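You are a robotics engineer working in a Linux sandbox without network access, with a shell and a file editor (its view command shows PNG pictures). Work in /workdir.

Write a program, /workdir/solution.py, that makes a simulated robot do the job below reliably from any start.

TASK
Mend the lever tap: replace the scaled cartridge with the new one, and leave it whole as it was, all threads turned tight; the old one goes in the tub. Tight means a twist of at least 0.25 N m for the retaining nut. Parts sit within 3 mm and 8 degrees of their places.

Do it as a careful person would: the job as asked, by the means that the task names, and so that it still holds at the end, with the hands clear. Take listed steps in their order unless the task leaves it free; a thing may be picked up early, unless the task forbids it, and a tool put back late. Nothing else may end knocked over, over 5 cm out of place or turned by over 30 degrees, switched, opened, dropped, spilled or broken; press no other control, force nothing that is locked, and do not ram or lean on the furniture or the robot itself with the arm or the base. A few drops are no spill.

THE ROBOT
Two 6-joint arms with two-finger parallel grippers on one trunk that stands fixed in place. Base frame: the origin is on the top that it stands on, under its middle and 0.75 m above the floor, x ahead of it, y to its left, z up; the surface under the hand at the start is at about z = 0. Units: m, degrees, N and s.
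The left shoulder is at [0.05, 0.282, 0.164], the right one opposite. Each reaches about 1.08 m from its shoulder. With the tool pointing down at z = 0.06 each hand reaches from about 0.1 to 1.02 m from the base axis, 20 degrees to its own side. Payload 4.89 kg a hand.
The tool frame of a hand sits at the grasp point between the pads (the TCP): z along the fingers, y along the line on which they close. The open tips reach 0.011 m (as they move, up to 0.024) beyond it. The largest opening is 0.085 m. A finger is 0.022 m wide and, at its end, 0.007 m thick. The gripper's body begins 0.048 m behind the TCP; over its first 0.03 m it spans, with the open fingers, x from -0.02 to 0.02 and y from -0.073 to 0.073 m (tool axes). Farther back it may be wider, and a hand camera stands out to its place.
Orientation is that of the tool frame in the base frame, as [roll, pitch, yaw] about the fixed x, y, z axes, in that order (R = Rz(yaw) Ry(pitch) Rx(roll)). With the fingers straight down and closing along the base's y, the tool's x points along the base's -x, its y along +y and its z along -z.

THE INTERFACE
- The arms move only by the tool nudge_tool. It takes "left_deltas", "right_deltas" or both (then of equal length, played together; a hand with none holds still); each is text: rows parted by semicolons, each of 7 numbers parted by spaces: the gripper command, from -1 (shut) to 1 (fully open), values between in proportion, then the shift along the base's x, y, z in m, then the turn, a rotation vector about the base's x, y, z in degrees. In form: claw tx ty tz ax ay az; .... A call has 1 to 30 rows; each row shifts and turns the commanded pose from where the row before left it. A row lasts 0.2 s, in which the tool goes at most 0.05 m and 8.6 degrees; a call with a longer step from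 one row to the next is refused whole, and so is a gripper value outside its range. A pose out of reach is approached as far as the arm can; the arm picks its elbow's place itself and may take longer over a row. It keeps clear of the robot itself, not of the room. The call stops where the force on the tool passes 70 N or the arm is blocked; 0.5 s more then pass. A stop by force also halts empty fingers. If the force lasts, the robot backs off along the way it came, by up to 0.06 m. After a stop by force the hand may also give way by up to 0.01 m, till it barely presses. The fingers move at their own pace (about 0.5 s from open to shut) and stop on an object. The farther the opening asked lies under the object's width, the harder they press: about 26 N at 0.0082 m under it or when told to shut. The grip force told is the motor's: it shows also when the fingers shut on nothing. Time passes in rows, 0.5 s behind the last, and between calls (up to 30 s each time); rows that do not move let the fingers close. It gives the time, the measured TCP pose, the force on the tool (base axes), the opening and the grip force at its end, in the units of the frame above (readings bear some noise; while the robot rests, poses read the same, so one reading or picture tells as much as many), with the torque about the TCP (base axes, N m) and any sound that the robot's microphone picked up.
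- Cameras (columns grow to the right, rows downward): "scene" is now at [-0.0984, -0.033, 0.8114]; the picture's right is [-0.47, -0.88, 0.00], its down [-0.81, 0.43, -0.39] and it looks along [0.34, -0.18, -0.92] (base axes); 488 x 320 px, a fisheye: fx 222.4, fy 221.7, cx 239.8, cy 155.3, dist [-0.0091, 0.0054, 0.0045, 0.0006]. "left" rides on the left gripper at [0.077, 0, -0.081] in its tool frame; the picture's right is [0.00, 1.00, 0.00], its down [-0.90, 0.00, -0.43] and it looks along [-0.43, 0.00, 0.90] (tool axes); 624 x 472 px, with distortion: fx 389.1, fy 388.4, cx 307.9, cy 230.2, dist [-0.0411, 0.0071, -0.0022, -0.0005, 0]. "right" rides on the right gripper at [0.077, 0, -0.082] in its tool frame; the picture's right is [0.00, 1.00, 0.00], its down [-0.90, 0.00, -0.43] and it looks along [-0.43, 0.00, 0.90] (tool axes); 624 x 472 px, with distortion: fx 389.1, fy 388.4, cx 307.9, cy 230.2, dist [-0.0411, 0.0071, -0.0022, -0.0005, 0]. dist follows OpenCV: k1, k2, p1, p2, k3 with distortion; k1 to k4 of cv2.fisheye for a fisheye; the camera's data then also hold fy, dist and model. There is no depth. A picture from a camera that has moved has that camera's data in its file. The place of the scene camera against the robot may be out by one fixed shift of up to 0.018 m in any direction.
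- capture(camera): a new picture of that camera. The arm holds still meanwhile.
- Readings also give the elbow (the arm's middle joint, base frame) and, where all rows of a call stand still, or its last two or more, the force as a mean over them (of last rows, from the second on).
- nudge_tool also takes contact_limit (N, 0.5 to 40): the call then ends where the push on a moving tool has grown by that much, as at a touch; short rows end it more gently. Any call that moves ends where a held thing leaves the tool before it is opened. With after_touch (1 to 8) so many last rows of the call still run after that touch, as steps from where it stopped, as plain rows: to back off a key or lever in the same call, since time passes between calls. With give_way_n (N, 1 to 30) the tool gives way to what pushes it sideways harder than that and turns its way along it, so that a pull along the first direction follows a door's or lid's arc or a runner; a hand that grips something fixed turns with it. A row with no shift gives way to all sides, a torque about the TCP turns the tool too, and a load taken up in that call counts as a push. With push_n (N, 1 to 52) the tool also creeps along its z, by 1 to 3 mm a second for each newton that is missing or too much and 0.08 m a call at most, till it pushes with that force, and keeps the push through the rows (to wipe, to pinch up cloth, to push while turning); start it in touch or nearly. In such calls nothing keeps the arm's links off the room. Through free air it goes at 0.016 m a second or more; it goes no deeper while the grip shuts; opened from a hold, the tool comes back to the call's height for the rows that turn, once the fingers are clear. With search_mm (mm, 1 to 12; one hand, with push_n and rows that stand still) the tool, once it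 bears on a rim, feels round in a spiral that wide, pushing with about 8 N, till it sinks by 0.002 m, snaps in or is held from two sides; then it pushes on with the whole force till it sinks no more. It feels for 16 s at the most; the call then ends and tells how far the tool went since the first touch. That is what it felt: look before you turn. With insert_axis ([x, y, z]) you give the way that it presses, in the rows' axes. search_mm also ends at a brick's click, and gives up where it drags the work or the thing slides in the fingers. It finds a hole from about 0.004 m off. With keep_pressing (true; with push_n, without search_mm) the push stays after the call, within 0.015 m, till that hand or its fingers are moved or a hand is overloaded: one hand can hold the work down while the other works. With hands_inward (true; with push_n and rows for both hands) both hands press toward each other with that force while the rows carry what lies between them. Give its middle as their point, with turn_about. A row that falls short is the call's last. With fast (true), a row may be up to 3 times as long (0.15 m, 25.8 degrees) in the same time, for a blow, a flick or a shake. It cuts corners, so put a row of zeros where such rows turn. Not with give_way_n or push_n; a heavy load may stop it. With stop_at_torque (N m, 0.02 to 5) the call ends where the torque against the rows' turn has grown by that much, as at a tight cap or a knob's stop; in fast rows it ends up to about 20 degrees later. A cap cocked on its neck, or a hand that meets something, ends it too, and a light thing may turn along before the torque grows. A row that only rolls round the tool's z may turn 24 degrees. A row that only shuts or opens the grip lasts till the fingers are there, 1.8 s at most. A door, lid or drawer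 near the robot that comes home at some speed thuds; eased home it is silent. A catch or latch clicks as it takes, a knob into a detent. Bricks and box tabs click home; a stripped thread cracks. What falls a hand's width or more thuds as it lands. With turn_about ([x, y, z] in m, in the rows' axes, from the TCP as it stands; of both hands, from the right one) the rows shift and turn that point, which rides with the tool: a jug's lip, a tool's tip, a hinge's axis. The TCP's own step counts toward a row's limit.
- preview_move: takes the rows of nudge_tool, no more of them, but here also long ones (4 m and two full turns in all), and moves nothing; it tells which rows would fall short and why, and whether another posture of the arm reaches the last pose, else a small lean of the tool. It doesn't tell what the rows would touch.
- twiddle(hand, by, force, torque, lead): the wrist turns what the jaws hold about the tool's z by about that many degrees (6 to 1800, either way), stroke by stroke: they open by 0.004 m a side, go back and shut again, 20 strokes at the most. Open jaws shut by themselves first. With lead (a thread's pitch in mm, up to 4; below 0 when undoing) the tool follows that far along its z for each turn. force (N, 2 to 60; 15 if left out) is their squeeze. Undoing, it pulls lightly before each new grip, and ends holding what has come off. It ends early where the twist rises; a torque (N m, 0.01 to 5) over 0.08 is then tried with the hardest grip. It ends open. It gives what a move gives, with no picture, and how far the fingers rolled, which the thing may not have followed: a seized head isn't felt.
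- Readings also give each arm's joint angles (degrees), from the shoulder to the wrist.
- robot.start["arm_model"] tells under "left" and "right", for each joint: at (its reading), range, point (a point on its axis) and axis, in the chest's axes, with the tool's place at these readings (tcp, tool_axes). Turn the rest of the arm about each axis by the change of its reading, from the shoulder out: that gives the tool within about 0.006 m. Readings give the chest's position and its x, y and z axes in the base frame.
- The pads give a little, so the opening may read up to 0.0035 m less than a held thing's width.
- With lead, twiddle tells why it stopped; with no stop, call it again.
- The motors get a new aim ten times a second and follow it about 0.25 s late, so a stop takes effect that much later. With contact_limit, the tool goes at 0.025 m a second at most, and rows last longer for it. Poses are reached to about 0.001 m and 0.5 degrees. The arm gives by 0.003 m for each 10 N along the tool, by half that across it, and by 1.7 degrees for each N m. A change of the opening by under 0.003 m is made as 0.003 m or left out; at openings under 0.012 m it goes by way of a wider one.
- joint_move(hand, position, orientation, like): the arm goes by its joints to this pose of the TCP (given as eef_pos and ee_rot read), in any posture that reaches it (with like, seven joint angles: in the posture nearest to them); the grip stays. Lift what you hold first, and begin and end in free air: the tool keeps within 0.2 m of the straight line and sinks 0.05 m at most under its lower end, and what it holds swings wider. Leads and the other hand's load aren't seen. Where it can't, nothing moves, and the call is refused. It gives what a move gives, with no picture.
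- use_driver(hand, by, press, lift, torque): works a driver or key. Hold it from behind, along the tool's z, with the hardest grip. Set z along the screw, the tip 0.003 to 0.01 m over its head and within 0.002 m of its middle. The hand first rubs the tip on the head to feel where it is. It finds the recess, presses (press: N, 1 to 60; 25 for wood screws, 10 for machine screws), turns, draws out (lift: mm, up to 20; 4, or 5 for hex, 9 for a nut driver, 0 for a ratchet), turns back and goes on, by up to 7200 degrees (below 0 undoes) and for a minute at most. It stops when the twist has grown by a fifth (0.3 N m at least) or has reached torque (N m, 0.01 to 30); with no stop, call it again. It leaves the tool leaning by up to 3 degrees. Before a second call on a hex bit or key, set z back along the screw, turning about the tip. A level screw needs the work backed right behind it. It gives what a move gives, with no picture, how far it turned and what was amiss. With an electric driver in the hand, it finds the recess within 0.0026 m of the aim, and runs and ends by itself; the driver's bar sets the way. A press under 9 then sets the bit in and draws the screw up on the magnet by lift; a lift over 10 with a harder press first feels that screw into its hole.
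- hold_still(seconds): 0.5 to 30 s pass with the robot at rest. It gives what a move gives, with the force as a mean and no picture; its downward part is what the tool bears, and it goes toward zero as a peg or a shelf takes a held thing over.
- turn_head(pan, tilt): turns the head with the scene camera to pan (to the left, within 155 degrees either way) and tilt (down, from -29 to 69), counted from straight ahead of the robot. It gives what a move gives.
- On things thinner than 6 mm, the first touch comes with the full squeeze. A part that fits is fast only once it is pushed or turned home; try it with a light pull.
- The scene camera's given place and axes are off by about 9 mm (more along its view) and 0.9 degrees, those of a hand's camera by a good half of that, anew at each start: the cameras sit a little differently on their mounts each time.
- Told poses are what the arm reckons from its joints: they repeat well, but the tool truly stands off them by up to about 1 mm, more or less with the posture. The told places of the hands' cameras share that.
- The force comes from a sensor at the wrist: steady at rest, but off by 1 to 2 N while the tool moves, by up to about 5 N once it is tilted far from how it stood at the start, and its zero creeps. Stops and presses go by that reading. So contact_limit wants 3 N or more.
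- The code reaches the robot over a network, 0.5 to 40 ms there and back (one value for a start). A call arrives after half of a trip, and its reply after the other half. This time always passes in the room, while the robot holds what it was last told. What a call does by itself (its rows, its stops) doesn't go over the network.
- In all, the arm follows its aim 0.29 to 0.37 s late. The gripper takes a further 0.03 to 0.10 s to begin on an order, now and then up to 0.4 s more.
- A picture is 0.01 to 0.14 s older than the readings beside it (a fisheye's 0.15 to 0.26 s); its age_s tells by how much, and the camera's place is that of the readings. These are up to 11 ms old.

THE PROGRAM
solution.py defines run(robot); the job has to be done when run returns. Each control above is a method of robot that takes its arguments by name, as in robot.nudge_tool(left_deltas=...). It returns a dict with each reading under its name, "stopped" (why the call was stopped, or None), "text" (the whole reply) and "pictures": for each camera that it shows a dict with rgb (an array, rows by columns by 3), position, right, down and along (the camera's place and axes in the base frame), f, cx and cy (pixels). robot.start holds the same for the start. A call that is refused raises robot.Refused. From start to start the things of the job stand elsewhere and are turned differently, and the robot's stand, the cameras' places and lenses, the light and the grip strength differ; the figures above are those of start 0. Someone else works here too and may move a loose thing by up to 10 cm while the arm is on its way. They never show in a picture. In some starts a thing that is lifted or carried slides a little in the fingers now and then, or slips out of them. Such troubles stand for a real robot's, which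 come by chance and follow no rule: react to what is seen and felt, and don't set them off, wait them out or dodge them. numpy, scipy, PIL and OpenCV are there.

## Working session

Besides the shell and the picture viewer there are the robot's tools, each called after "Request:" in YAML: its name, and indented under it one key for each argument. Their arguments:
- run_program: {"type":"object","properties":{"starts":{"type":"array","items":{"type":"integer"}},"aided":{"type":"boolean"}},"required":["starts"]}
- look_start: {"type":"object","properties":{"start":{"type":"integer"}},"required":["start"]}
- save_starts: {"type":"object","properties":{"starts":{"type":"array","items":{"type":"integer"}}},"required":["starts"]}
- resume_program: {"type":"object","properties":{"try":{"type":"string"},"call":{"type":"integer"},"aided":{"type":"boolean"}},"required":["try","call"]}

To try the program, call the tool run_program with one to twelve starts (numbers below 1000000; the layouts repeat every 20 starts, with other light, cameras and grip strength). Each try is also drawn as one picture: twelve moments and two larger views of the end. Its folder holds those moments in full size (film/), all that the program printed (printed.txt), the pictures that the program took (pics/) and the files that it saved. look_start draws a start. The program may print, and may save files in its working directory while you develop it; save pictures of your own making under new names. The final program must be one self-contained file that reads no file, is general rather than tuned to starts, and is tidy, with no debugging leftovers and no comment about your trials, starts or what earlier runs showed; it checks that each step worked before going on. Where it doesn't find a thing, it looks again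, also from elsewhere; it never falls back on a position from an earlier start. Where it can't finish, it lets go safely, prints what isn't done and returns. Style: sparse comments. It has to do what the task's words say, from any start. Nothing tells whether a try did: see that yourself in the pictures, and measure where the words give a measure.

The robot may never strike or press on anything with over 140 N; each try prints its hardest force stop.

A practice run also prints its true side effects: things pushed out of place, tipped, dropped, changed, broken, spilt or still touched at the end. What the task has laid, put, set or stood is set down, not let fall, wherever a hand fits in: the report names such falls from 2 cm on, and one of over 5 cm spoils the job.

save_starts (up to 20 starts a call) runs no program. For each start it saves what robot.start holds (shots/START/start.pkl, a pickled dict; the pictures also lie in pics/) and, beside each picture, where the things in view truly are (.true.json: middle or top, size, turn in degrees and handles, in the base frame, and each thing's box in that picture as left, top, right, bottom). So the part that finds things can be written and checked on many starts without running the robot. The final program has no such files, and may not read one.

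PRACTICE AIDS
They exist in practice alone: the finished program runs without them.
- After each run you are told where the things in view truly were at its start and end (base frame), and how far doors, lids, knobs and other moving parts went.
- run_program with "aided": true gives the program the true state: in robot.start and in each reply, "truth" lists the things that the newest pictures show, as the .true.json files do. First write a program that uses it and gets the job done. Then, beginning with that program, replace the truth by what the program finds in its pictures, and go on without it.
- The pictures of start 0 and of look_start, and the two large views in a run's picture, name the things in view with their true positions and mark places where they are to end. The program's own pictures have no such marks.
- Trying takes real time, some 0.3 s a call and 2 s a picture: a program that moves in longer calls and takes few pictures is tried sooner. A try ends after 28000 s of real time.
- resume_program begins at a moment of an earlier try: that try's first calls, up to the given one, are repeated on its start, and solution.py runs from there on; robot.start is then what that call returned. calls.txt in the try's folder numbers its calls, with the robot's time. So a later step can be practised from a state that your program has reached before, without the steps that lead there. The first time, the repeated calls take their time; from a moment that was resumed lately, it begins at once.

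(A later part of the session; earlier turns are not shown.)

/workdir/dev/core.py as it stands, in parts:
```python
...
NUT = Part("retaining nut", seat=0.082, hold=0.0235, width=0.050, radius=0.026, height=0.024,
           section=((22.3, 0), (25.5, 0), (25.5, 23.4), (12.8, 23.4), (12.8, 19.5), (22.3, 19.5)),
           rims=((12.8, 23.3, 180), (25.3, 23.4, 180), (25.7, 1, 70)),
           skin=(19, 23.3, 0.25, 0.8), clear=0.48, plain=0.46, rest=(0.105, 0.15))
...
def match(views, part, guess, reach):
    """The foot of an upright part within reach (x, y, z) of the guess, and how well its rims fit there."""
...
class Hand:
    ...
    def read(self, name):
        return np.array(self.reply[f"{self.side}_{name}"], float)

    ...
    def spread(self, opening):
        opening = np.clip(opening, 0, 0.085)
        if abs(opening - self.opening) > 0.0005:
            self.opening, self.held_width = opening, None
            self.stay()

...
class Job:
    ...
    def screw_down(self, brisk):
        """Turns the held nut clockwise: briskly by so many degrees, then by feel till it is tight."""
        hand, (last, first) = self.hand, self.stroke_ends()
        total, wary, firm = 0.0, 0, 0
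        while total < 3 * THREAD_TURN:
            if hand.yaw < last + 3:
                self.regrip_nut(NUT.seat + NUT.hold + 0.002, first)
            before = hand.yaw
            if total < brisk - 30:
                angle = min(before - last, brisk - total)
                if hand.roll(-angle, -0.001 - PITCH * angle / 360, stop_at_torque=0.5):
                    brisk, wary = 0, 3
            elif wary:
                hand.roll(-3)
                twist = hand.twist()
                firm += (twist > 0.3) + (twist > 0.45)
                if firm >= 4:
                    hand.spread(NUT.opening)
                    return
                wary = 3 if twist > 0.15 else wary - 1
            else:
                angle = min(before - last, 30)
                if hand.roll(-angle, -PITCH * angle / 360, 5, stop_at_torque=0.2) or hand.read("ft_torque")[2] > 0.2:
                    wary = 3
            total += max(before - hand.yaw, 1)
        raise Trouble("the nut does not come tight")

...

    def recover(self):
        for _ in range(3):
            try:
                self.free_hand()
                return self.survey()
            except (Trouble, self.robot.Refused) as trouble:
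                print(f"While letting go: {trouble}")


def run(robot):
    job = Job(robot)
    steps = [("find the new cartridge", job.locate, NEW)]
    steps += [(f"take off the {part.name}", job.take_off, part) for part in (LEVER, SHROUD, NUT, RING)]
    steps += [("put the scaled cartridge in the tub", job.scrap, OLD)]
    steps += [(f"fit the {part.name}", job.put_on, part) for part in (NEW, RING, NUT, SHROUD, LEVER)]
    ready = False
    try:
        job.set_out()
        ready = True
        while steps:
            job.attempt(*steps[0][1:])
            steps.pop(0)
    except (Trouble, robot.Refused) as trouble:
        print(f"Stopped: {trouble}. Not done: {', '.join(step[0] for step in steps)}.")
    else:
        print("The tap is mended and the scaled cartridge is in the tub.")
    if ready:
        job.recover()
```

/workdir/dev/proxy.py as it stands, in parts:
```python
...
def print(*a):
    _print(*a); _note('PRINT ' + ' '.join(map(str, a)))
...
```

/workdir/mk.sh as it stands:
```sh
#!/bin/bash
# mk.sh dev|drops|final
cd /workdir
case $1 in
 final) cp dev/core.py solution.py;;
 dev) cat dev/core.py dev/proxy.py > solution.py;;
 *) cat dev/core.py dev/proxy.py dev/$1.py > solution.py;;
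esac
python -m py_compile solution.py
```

View /workdir/v/b.png

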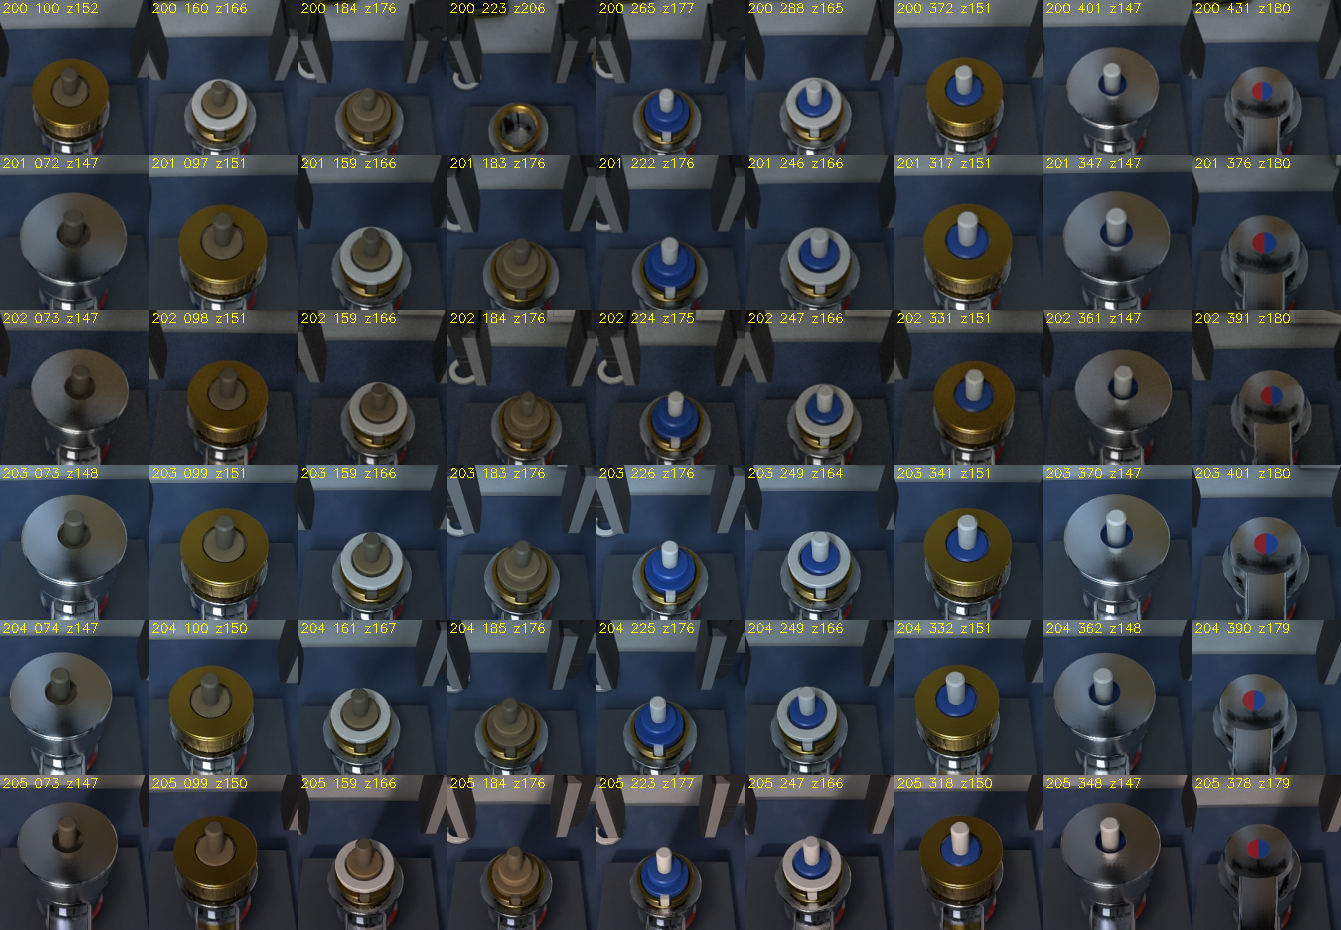

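View /workdir/v/a.png

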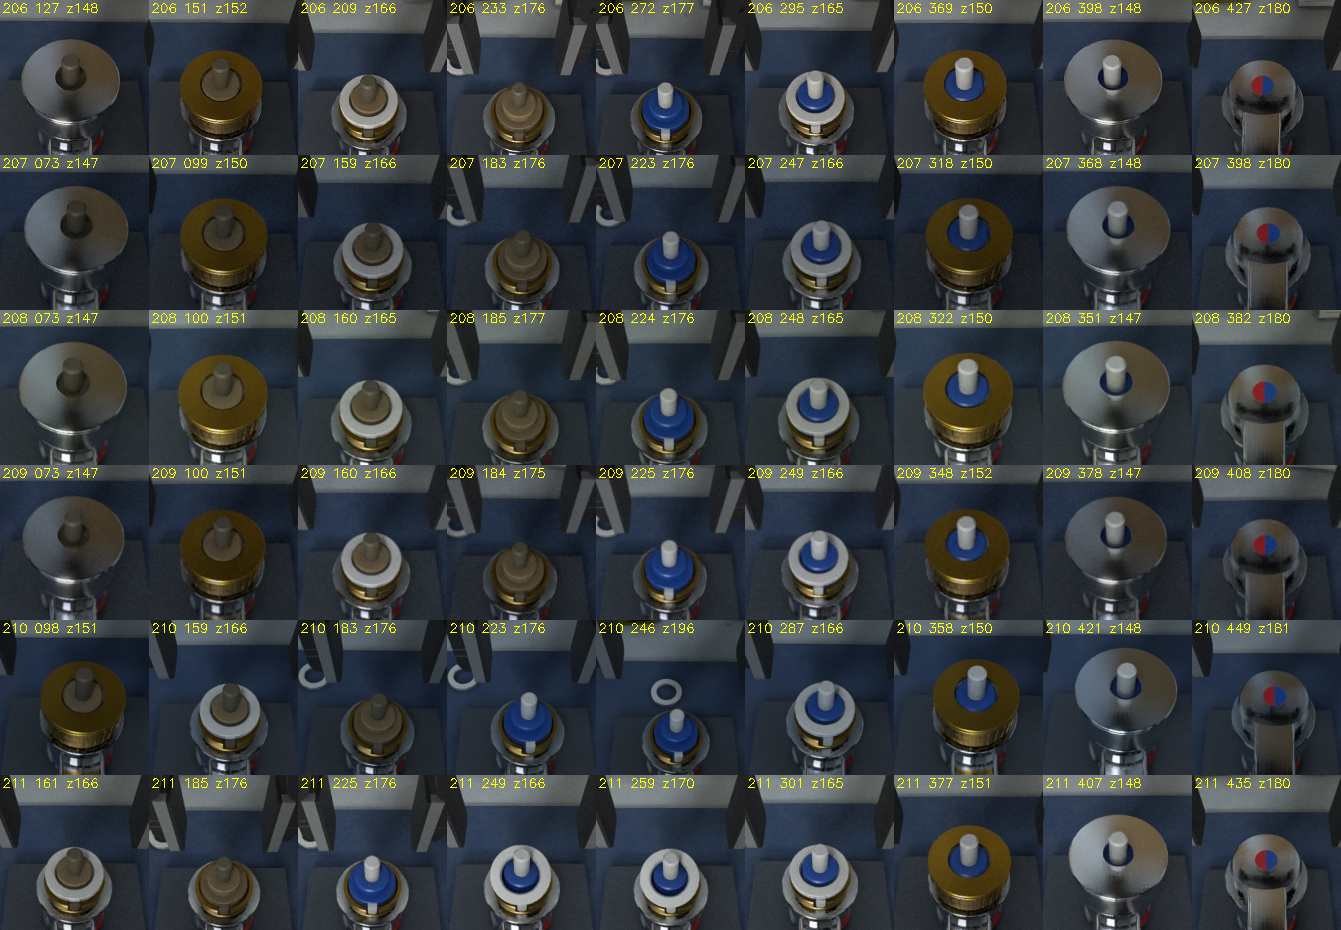

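```bash
cd /workdir && grep -l "does not go on" runs/0*/printed.txt; grep -n -B22 -A3 "PRINT Trying again: the shroud does not go on" runs/023_start189/log.txt | cut -c1-330
```

```text
runs/020_start145/printed.txt
runs/023_start189/printed.txt
runs/024_start210/printed.txt
535-469 r t=677.6 stay<spread<fetch<put_on shrshr p=371.8 -104.3 73.3 y=-0.7 l=0 F=0.2 -0.8 -0.5 Tz=0.02 g=65.5 ey=-395  
536-470 r t=678.4 follow<fetch<put_on shrshr p=371.9 -104.2 73.4 y=-0.7 l=0 F=-0.3 -0.2 -0.6 Tz=0.00 g=65.5 ey=-394  
537-471 r t=681.0 rise<feel_down<fetch<put_on shrshr p=372.3 -104.5 28.2 y=-0.7 l=0 F=0.2 -0.4 -0.3 Tz=0.01 g=65.5 ey=-374  
538-472 r t=682.4 stay<spread<close_on<fetch<put_on shrshr p=372.3 -104.4 28.2 y=-0.7 l=0 F=0.0 -0.6 0.0 Tz=0.01 g=62.8 ey=-374  
539-473 r t=684.0 stay<spread<close_on<fetch<put_on shrshr p=372.3 -104.4 28.4 y=-0.6 l=0 F=-0.1 -0.8 -0.1 Tz=0.02 g=56.9 ey=-374  
540-474 r t=685.4 rise<lift<fetch<put_on shrshr p=371.9 -104.6 66.3 y=-0.6 l=0 F=0.3 -0.2 -0.9 Tz=-0.02 g=56.9 ey=-392  
541-  #90 measure_load<insert<put_on shrshr tap=[260.   20.5  -0.5] new(258 21 f53 y1) shr(371 -105 f43 y0) lev(344 -194 f5 y-1) tub(220 -145 f5 y0) tap(235 20 f5 y0)
542-    match shroud [ 371.4 -104.4   43.1] fit 0.73
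543-    match shroud [ 371.7 -104.4   42.9] fit 0.73
544-476 r t=686.5 follow<hop<travel<carry<insert<put_on shrshr p=371.9 -47.4 65.8 y=-0.7 l=0 F=-0.2 -1.2 0.0 Tz=0.02 g=56.9 ey=-367  
545-477 r t=688.5 follow<hop<travel<carry<insert<put_on shrshr p=260.3 20.7 186.5 y=-0.2 l=0 F=0.2 -0.7 -0.8 Tz=0.01 g=56.9 ey=-410  
546-  #91 measure_load<insert<put_on shrshr tap=[260.   20.5  -0.5] new(258 21 f53 y1) ring(260 21 f97 y0) nut(260 20 f82 y64) shr(260 21 f163 y0 T1) lev(344 -194 f5 y-1) old(226 -124 f9 y6) tap(235 20 f5 y0) tub(220 -145 f5 y0)
547-    match shroud [259.6  21.1 163.8] fit 0.67
548-    match shroud [260.2  21.  163.1] fit 0.65
549-479 r t=689.3 follow<insert<put_on shrshr p=260.2 20.7 186.2 y=-0.7 l=0 F=0.3 -0.7 -0.7 Tz=-0.01 g=56.9 ey=-410  
550-480 r t=695.9 rise<feel_down<insert<put_on shrshr p=259.8 20.1 126.6 y=-0.8 l=0 F=0.6 -0.5 0.3 Tz=0.02 g=56.9 ey=-386  
551-481 r t=698.6 rise<feel_down<insert<put_on shrshr p=260.0 20.1 109.0 y=-0.8 l=0 F=0.2 -0.4 0.2 Tz=0.00 g=56.9 ey=-377 STOP stopped in row 11 (right hand): the forc 
552-482 r t=699.7 rise<feel_down<insert<put_on shrshr p=260.0 20.1 109.0 y=-0.8 l=0 F=0.2 -0.6 0.2 Tz=0.00 g=56.9 ey=-377 STOP stopped in row 3 (right hand): the force 
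553-483 r t=704.9 stay<insert<put_on shrshr p=260.0 21.1 109.1 y=-0.8 l=0 F=0.8 -1.8 0.1 Tz=0.00 g=56.9 ey=-375 STOP stopped in row 2 (right hand): it sank a ['the right tool went since the first touch: [0.0, 0.0008, 0.0002]']
554-484 r t=706.0 rise<feel_down<insert<put_on shrshr p=260.0 21.1 109.1 y=-0.7 l=0 F=0.2 -0.9 0.1 Tz=0.00 g=56.9 ey=-375 STOP stopped in row 3 (right hand): the force 
555-485 r t=710.5 stay<insert<put_on shrshr p=260.2 20.0 109.0 y=-0.6 l=0 F=-0.3 0.4 -0.2 Tz=0.00 g=56.9 ey=-378 STOP stopped in row 2 (right hand): it sank a ['the right tool went since the first touch: [0.0002, -0.0012, 0.0001]']
556-486 r t=711.6 rise<feel_down<insert<put_on shrshr p=260.3 20.1 108.9 y=-0.7 l=0 F=-0.2 -0.6 0.1 Tz=0.01 g=56.9 ey=-377 STOP stopped in row 3 (right hand): the force 
557:PRINT Trying again: the shroud does not go on
558-487 r t=715.4 rise<free_hand<recover shrshr p=260.4 19.3 186.0 y=-0.6 l=0 F=-0.5 -0.8 -1.4 Tz=-0.01 g=56.9 ey=-411  
559-488 r t=717.4 follow<hop<travel<carry<free_hand<recover shrshr p=372.2 -47.2 65.8 y=-0.2 l=0 F=-0.3 -0.8 -0.8 Tz=0.00 g=56.9 ey=-366  
560-489 r t=718.5 follow<hop<travel<carry<free_hand<recover shrshr p=371.2 -104.9 66.3 y=0.3 l=0 F=0.1 -0.6 -1.4 Tz=0.00 g=56.9 ey=-393  
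```

```bash
cd /workdir && ls runs/024_start210/pics | grep png | tr '\n' ' '; sed -n 330,372p runs/024_start210/calls.txt | tr '\n' ';'; cat runs/02[1-4]_start*/printed.txt runs/018*/printed.txt | sed 's/in row [0-9]*//' | sort | uniq -c | sort -rn | cut -c1-200 | head -40
```

```text
000_left.png 000_right.png 000_scene.png 006_scene.png 008_right.png 010_right.png 014_right.png 017_right.png 021_right.png 024_right.png 028_right.png 031_right.png 034_right.png 036_right.png 040_right.png 043_right.png 046_right.png 066_right.png 070_right.png 072_right.png 092_right.png 096_right.png 098_right.png 153_right.png 156_right.png 159_right.png 174_right.png 178_right.png 181_right.png 183_right.png 199_right.png 201_right.png 209_right.png 212_right.png 221_right.png 223_right.png 226_right.png 234_right.png 241_right.png 244_right.png 246_right.png 249_right.png 252_right.png 254_right.png 256_right.png 258_right.png 260_right.png 262_right.png 266_right.png 274_right.png 276_right.png 285_right.png 287_right.png 290_right.png 299_right.png 302_right.png 356_right.png 358_right.png 361_right.png 370_right.png 373_right.png 390_right.png 393_right.png 402_right.png 405_right.png 419_right.png 421_right.png 424_right.png 432_right.png 435_right.png 447_right.png 449_right.png 454_right.png 330 483.6 s capture;331 484.5 s nudge_tool;332 490.8 s nudge_tool;333 491.9 s nudge_tool;334 497.8 s nudge_tool;335 498.9 s nudge_tool;336 504.2 s nudge_tool;337 505.3 s nudge_tool;338 509.2 s nudge_tool;339 513.0 s nudge_tool;340 514.1 s nudge_tool;341 518.5 s nudge_tool;342 519.6 s nudge_tool;343 520.9 s nudge_tool;344 522.0 s nudge_tool;345 524.5 s nudge_tool;346 524.5 s capture;347 525.8 s nudge_tool;348 528.4 s nudge_tool;349 528.4 s capture;350 529.4 s nudge_tool;351 530.5 s nudge_tool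;352 531.4 s nudge_tool;353 534.1 s nudge_tool;354 535.0 s nudge_tool;355 536.1 s nudge_tool;356 537.6 s nudge_tool;357 537.6 s capture;358 541.4 s nudge_tool;359 543.5 s nudge_tool;360 543.5 s capture;361 544.5 s nudge_tool;362 551.0 s nudge_tool;363 552.1 s nudge_tool;364 557.6 s nudge_tool;365 558.7 s nudge_tool;366 560.0 s nudge_tool;367 561.3 s nudge_tool;368 562.2 s nudge_tool;369 564.1 s nudge_tool;370 565.0 s nudge_tool;371 566.3 s nudge_tool;372 569.2 s nudge_tool;    111 Trying again: practice drop
     46 The tap is mended and the scaled cartridge is in the tub.
     19 Trying again: the fingers do not fit round the lever
     15 While letting go: the arm does not reach there
     10 Trying again: stopped  (right hand): the held thing left the tool; the commanded pose is now the measured one
      8 Trying again: there is no room for the arm
      8 Trying again: the new cartridge is not to be found upright
      5 Stopped: the fingers do not fit round the lever. Not done: take off the lever, take off the shroud, take off the retaining nut, take off the thrust ring, put the scaled cartridge in the tub, f
      4 Trying again: the shroud has slid in the fingers
      4 Trying again: the scaled cartridge is not to be found or not to be reached
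      4 Trying again: the lever is not to be found or not to be reached
      4 Trying again: the fingers met something on the way to the new cartridge
      3 Trying again: the fingers met something on the way to the lever
      3 Trying again: the fingers do not fit round the thrust ring
      2 Trying again: the shroud does not go on
      2 Trying again: the lever is not to be found
      2 Trying again: the fingers missed their hold
      2 Stopped: the new cartridge is not to be found upright. Not done: find the new cartridge, take off the lever, take off the shroud, take off the retaining nut, take off the thrust ring, put the 
      1 Trying again: the thrust ring has slid in the fingers
      1 Trying again: the thrust ring does not sit in its place
      1 Trying again: the retaining nut has slid in the fingers
      1 Trying again: the arm does not reach there
      1 Stopped: there is no room for the arm. Not done: take off the lever, take off the shroud, take off the retaining nut, take off the thrust ring, put the scaled cartridge in the tub, fit the new
      1 Stopped: there is no room for the arm. Not done: fit the new cartridge, fit the thrust ring, fit the retaining nut, fit the shroud, fit the lever.
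      1 Stopped: the scaled cartridge is not to be found or not to be reached. Not done: put the scaled cartridge in the tub, fit the new cartridge, fit the thrust ring, fit the retaining nut, fit the
      1 Stopped: the lever is not to be found. Not done: take off the lever, take off the shroud, take off the retaining nut, take off the thrust ring, put the scaled cartridge in the tub, fit the new
      1 Stopped: the lever is not to be found or not to be reached. Not done: take off the lever, take off the shroud, take off the retaining nut, take off the thrust ring, put the scaled cartridge in
      1 Stopped: the fingers met something on the way to the new cartridge. Not done: fit the new cartridge, fit the thrust ring, fit the retaining nut, fit the shroud, fit the lever.
      1 Stopped: the fingers do not fit round the thrust ring. Not done: fit the thrust ring, fit the retaining nut, fit the shroud, fit the lever.
```

```bash
cd /workdir && sed -n 560,600p runs/023_start189/log.txt | cut -c1-300; echo; grep -n -B9 "PRINT Trying again: the shroud does not go on" runs/020_start145/log.txt | cut -c1-300; echo; python - <<'E'
import glob,re
# height at which the shroud and the lever first stop, per run
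for part in ('shrshr','levlev'):
    out=[]
    for d in sorted(glob.glob('/workdir/runs/0[12]*_start*')):
        try: L=open(d+'/log.txt').read().splitlines()
        except: continue
        zs=[(float(re.search(r'p=\S+ \S+ (\S+)',l).group(1)),'stay' in l) for l in L if re.match(r'\d+ r ',l) and '<insert<' in l and part in l and 'STOP' in l]
        if zs: out.append(d[-3:]+':'+'/'.join(f"{z:.1f}{'s' if s else ''}" for z,s in zs))
    print(part,' '.join(out))
E
```

```text
489 r t=718.5 follow<hop<travel<carry<free_hand<recover shrshr p=371.2 -104.9 66.3 y=0.3 l=0 F=0.1 -0.6 -1.4 Tz=0.00 g=56.9 ey=-393  
490 r t=722.7 rise<feel_down<touch_down<free_hand<recover shrshr p=371.6 -104.7 33.7 y=0.3 l=0 F=-0.2 -0.6 0.1 Tz=0.01 g=56.9 ey=-378 STOP stopped in row 18 (right hand): the forc 
491 r t=723.7 stay<spread<let_go<release<free_hand<recover shrshr p=371.6 -104.7 33.7 y=0.3 l=0 F=0.2 -0.6 -0.2 Tz=0.01 g=69.1 ey=-378  
492 r t=724.9 rise<let_go<release<free_hand<recover shrshr p=371.5 -104.7 78.9 y=0.4 l=0 F=0.2 -0.7 -0.5 Tz=-0.01 g=69.1 ey=-398  
493 r t=725.9 stay<spread<overview<survey<recover shrshr p=371.5 -104.6 78.8 y=0.4 l=0 F=0.2 -0.8 -0.6 Tz=-0.02 g=85.1 ey=-397  
494 r t=728.3 follow<hop<travel<overview<survey<recover shrshr p=285.3 20.3 330.6 y=0.9 l=15 F=0.3 -1.0 0.1 Tz=-0.04 g=85.1 ey=-403  
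  #92 overview<survey<recover shrshr tap=[260.   20.5  -0.5] new(258 21 f53 y1) ring(260 21 f97 y0) nut(260 20 f82 y64) shr(371 -105 f5 y0) lev(344 -194 f5 y-1) old(226 -124 f9 y6) tap(235 21 f5 y0) tub(220 -145 f5 y0)
496 r t=729.4 stay<spread<stands_free<locate<put_on shrshr p=284.9 20.2 329.9 y=0.9 l=15 F=0.5 -1.2 0.3 Tz=-0.04 g=75.2 ey=-403  
497 r t=731.8 follow<hop<travel<stands_free<locate<put_on shrshr p=371.4 -105.1 73.3 y=-0.6 l=1 F=0.4 -0.7 -0.8 Tz=0.01 g=75.2 ey=-395  
  #93 stands_free<locate<put_on shrshr tap=[260.   20.5  -0.3] new(258 21 f53 y1) shr(371 -105 f5 y0) lev(344 -194 f5 y-1) tub(220 -145 f5 y0) tap(235 21 f5 y0)
    match shroud [ 371.5 -105.     5. ] fit 0.83
499 r t=732.7 roll<hop<travel<fetch<put_on shrshr p=371.4 -105.0 73.4 y=-0.2 l=0 F=0.6 -0.7 -0.4 Tz=0.02 g=75.2 ey=-395  
500 r t=733.7 stay<spread<fetch<put_on shrshr p=371.4 -105.0 73.3 y=-0.2 l=0 F=0.6 -1.0 -0.8 Tz=0.03 g=65.2 ey=-395  
501 r t=734.5 follow<fetch<put_on shrshr p=371.3 -105.1 73.3 y=-0.6 l=0 F=0.5 -0.6 -0.7 Tz=0.01 g=65.2 ey=-396  
502 r t=737.1 rise<feel_down<fetch<put_on shrshr p=371.5 -104.6 28.6 y=-0.6 l=0 F=0.6 -1.7 0.4 Tz=0.00 g=65.2 ey=-376  
503 r t=738.5 stay<spread<close_on<fetch<put_on shrshr p=371.5 -104.6 28.5 y=-0.6 l=0 F=0.5 -1.8 0.5 Tz=0.01 g=61.9 ey=-376  
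504 r t=739.5 stay<spread<close_on<fetch<put_on shrshr p=371.5 -104.7 28.7 y=-0.6 l=0 F=0.8 -2.0 1.4 Tz=0.02 g=57.2 ey=-376  
505 r t=740.9 rise<lift<fetch<put_on shrshr p=371.2 -105.0 65.2 y=-0.6 l=0 F=1.1 -0.3 -1.2 Tz=0.00 g=57.2 ey=-392  
  #94 measure_load<insert<put_on shrshr tap=[260.   20.5  -0.3] new(258 21 f53 y1) shr(371 -105 f42 y0) lev(344 -194 f5 y-1) tub(220 -145 f5 y0) tap(235 21 f5 y0)
    match shroud [ 370.9 -104.9   41.9] fit 0.72
    match shroud [ 371.2 -104.9   41.5] fit 0.71
507 r t=742.0 follow<hop<travel<carry<insert<put_on shrshr p=371.7 -46.7 66.0 y=-0.2 l=0 F=-0.5 -0.8 -1.5 Tz=0.00 g=57.2 ey=-366  
508 r t=744.0 follow<hop<travel<carry<insert<put_on shrshr p=259.3 20.3 186.2 y=-0.2 l=0 F=0.9 -1.2 -0.1 Tz=0.01 g=57.2 ey=-410  
  #95 measure_load<insert<put_on shrshr tap=[260.   20.5  -0.3] new(258 21 f53 y1) ring(260 21 f97 y0) nut(260 20 f82 y64) shr(259 20 f162 y1) lev(344 -194 f5 y-1) old(226 -124 f9 y6) tap(235 21 f5 y0) tub(220 -145 f5 y0)
    match shroud [258.8  20.9 162.7] fit 0.68
    match shroud [259.   20.9 162.5] fit 0.67
510 r t=744.9 follow<insert<put_on shrshr p=260.7 20.2 186.1 y=-0.7 l=0 F=-0.2 -1.4 -0.5 Tz=0.01 g=57.2 ey=-411  
511 r t=751.5 rise<feel_down<insert<put_on shrshr p=261.1 20.5 126.4 y=-0.7 l=0 F=-0.1 0.0 -0.7 Tz=0.02 g=57.2 ey=-386  
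512 r t=754.7 rise<feel_down<insert<put_on shrshr p=260.9 20.4 104.1 y=-0.7 l=0 F=-1.2 -0.3 1.0 Tz=0.02 g=57.2 ey=-374 STOP stopped in row 13 (right hand): the forc 
513 r t=755.7 stay<spread<let_go<release<put_on shrshr p=260.9 20.4 104.0 y=-0.7 l=0 F=-0.9 -0.3 0.5 Tz=0.02 g=69.1 ey=-374  
514 r t=756.9 rise<let_go<release<put_on shrshr p=260.7 20.4 148.6 y=-0.7 l=0 F=0.2 -1.0 -1.7 Tz=-0.01 g=69.1 ey=-396  
515 r t=757.9 stay<spread<press_home<put_on shrshr p=260.7 20.4 148.6 y=-0.7 l=0 F=0.1 -0.8 -1.8 Tz=-0.01 g=23.6 ey=-396  
516 r t=758.7 follow<press_home<put_on shrshr p=260.6 20.4 144.2 y=-0.7 l=0 F=0.4 -0.2 -0.4 Tz=0.00 g=23.6 ey=-394  
517 r t=761.0 stay<press_home<put_on shrshr p=260.6 21.6 132.6 y=-0.7 l=0 F=-5.3 -3.0 28.8 Tz=-0.02 g=23.6 ey=-387  ['heard: snap']
518 r t=761.8 rise<press_home<put_on shrshr p=260.6 20.6 135.1 y=-0.7 l=0 F=-0.1 -0.8 -1.1 Tz=0.00 g=22.3 ey=-389 STOP stopped in row 1 (right hand): the held  
519 r t=763.0 stay<spread<sight_on_tap<locate<put_on shrshr p=260.6 20.6 135.1 y=-0.7 l=0 F=-0.2 -0.5 -1.0 Tz=0.00 g=75.6 ey=-389  
520 r t=765.9 follow<hop<travel<sight_on_tap<locate<put_on shrshr p=259.6 20.3 147.0 y=79.8 l=0 F=-0.2 -0.3 -0.7 Tz=0.00 g=75.6 ey=-394  
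  #96 sight_on_tap<locate<put_on shrshr tap=[260.   20.5  -0.3] new(258 21 f53 y1) shr(260 21 f79 y0) lev(344 -194 f5 y-1) tap(235 21 f5 y0) tub(220 -145 f5 y0)
522 r t=767.3 roll<hop<travel<sight_on_tap<locate<put_on shrshr p=259.7 20.2 147.2 y=-0.5 l=0 F=0.1 -0.5 -0.5 Tz=0.00 g=75.6 ey=-395  
  #97 sight_on_tap<locate<put_on shrshr tap=[260.   20.5  -0.3] new(258 21 f53 y1) shr(260 21 f79 y0) lev(344 -194 f5 y-1) old(226 -124 f9 y6) tap(235 21 f5 y0) tub(220 -145 f5 y0)
    match shroud [260.1  20.5  79.2] fit 0.75

669-    match shroud [259.7 119.7 162.9] fit 0.71
670-581 r t=909.1 follow<insert<put_on shrshr p=260.0 119.6 185.3 y=-0.1 l=0 F=0.0 0.2 -0.9 Tz=-0.02 g=56.8 ey=-335  
671-582 r t=915.8 rise<feel_down<insert<put_on shrshr p=260.5 119.8 125.8 y=-0.1 l=0 F=-0.3 0.3 -0.8 Tz=0.00 g=56.8 ey=-313  
672-583 r t=918.4 rise<feel_down<insert<put_on shrshr p=260.3 119.7 109.2 y=-0.1 l=0 F=-0.5 0.8 -0.2 Tz=-0.01 g=56.8 ey=-306 STOP stopped in row 10 (right hand): the forc 
673-584 r t=919.5 rise<feel_down<insert<put_on shrshr p=260.3 119.7 109.2 y=-0.1 l=0 F=-0.7 0.8 0.1 Tz=-0.01 g=56.8 ey=-306 STOP stopped in row 3 (right hand): the force 
674-585 r t=924.6 stay<insert<put_on shrshr p=260.3 121.1 109.1 y=-0.1 l=1 F=0.5 -1.5 0.5 Tz=-0.02 g=56.8 ey=-303 STOP stopped in row 2 (right hand): it sank a ['the right tool went since the first touch: [0.0001, 0.0012, 0.0002]']
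675-586 r t=925.7 rise<feel_down<insert<put_on shrshr p=260.3 121.1 109.1 y=-0.2 l=1 F=0.1 -0.6 1.3 Tz=-0.02 g=56.8 ey=-304 STOP stopped in row 3 (right hand): the force 
676-587 r t=943.0 stay<insert<put_on shrshr p=259.9 119.0 109.3 y=-0.2 l=1 F=4.3 8.6 3.9 Tz=-0.02 g=56.8 ey=-308  ['the right tool went since the first touch: [-0.0006, -0.0019, 0.0001]']
677-588 r t=944.0 rise<feel_down<insert<put_on shrshr p=259.8 118.9 109.5 y=-0.1 l=1 F=3.3 6.3 -0.8 Tz=-0.01 g=56.8 ey=-308 STOP stopped in row 3 (right hand): the force 
678:PRINT Trying again: the shroud does not go on

shrshr 100:103.8/103.6/104.0/103.8 117:103.6/103.6/103.7/103.6 120:104.1 121:103.0 123:103.6 124:104.0 125:103.2 126:103.8 128:104.0 129:104.0 130:103.5 131:103.6 122:104.2 138:103.7 139:102.8 145:109.2/109.2/109.1s/109.1/109.5/103.1 147:103.3 148:104.1 151:102.9 152:103.6 153:103.4 154:106.2 155:103.9 156:127.0/103.7 157:102.4 158:102.9 160:103.6 161:103.5 163:101.8 164:103.6 166:103.4 168:103.5 169:103.3 171:103.2 172:103.5 177:103.7 179:104.1 182:103.5 183:104.0 184:103.3 185:104.1 186:103.1 187:103.2 188:103.9 189:109.0/109.0/109.1s/109.1/109.0s/108.9/104.1
levlev 100:136.6 117:148.5/148.8/136.6s 120:136.7 121:149.0/136.6 123:148.6/136.8 124:148.1/136.2 125:148.8/148.0/135.8s 126:139.3/136.6 128:148.9/141.1/136.5s 129:136.0 130:135.8 131:146.7/139.1/135.5s 122:148.2/148.2/135.8s 138:120.5/136.3 139:148.4/136.4 145:148.8/136.6 147:148.0/135.9 148:135.4 151:135.5 152:147.2/136.2 153:135.8 154:148.0/142.0/136.7s 155:148.1/147.0/136.1s 156:148.2/148.2/136.4s 157:148.9/148.8/136.3s 158:148.5/148.4/136.1s 160:148.8/148.4/136.4s 161:136.2 163:136.9 164:136.4 166:150.0/149.5/137.2s 168:148.6/136.3 169:149.3/148.9/137.1s 171:149.0/148.9/137.0s 172:136.1 177:136.3 179:136.3 182:137.0 183:135.2 184:148.6/136.7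 185:148.2/136.6 186:136.3 187:136.6 188:135.5 189:136.7
```

```bash
cd /workdir && python - <<'E'
s=open('dev/core.py').read()
def rep(a,b,n=1):
    global s
    assert s.count(a)==n,(a,s.count(a))
    s=s.replace(a,b)
rep('''                    hand.spread(NUT.opening)
                    return
''','''                    print(f"The nut is tight at {twist:.2f} N m.")
                    hand.spread(NUT.opening)
                    return
''')
rep('''    def recover(self):
        for _ in range(3):
''','''    def recover(self):
        """Empties the hand and takes it up to where it sees the whole kit."""
        for _ in range(3):
''')
rep('''    except (Trouble, robot.Refused) as trouble:
        print(f"Stopped''','''    except Exception as trouble:
        print(f"Stopped''')
open('dev/core.py','w').write(s)
E
./mk.sh final; tail -22 solution.py
```

```text
                print(f"While letting go: {trouble}")


def run(robot):
    job = Job(robot)
    steps = [("find the new cartridge", job.locate, NEW)]
    steps += [(f"take off the {part.name}", job.take_off, part) for part in (LEVER, SHROUD, NUT, RING)]
    steps += [("put the scaled cartridge in the tub", job.scrap, OLD)]
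    steps += [(f"fit the {part.name}", job.put_on, part) for part in (NEW, RING, NUT, SHROUD, LEVER)]
    ready = False
    try:
        job.set_out()
        ready = True
        while steps:
            job.attempt(*steps[0][1:])
            steps.pop(0)
    except Exception as trouble:
        print(f"Stopped: {trouble}. Not done: {', '.join(step[0] for step in steps)}.")
    else:
        print("The tap is mended and the scaled cartridge is in the tub.")
    if ready:
        job.recover()
```

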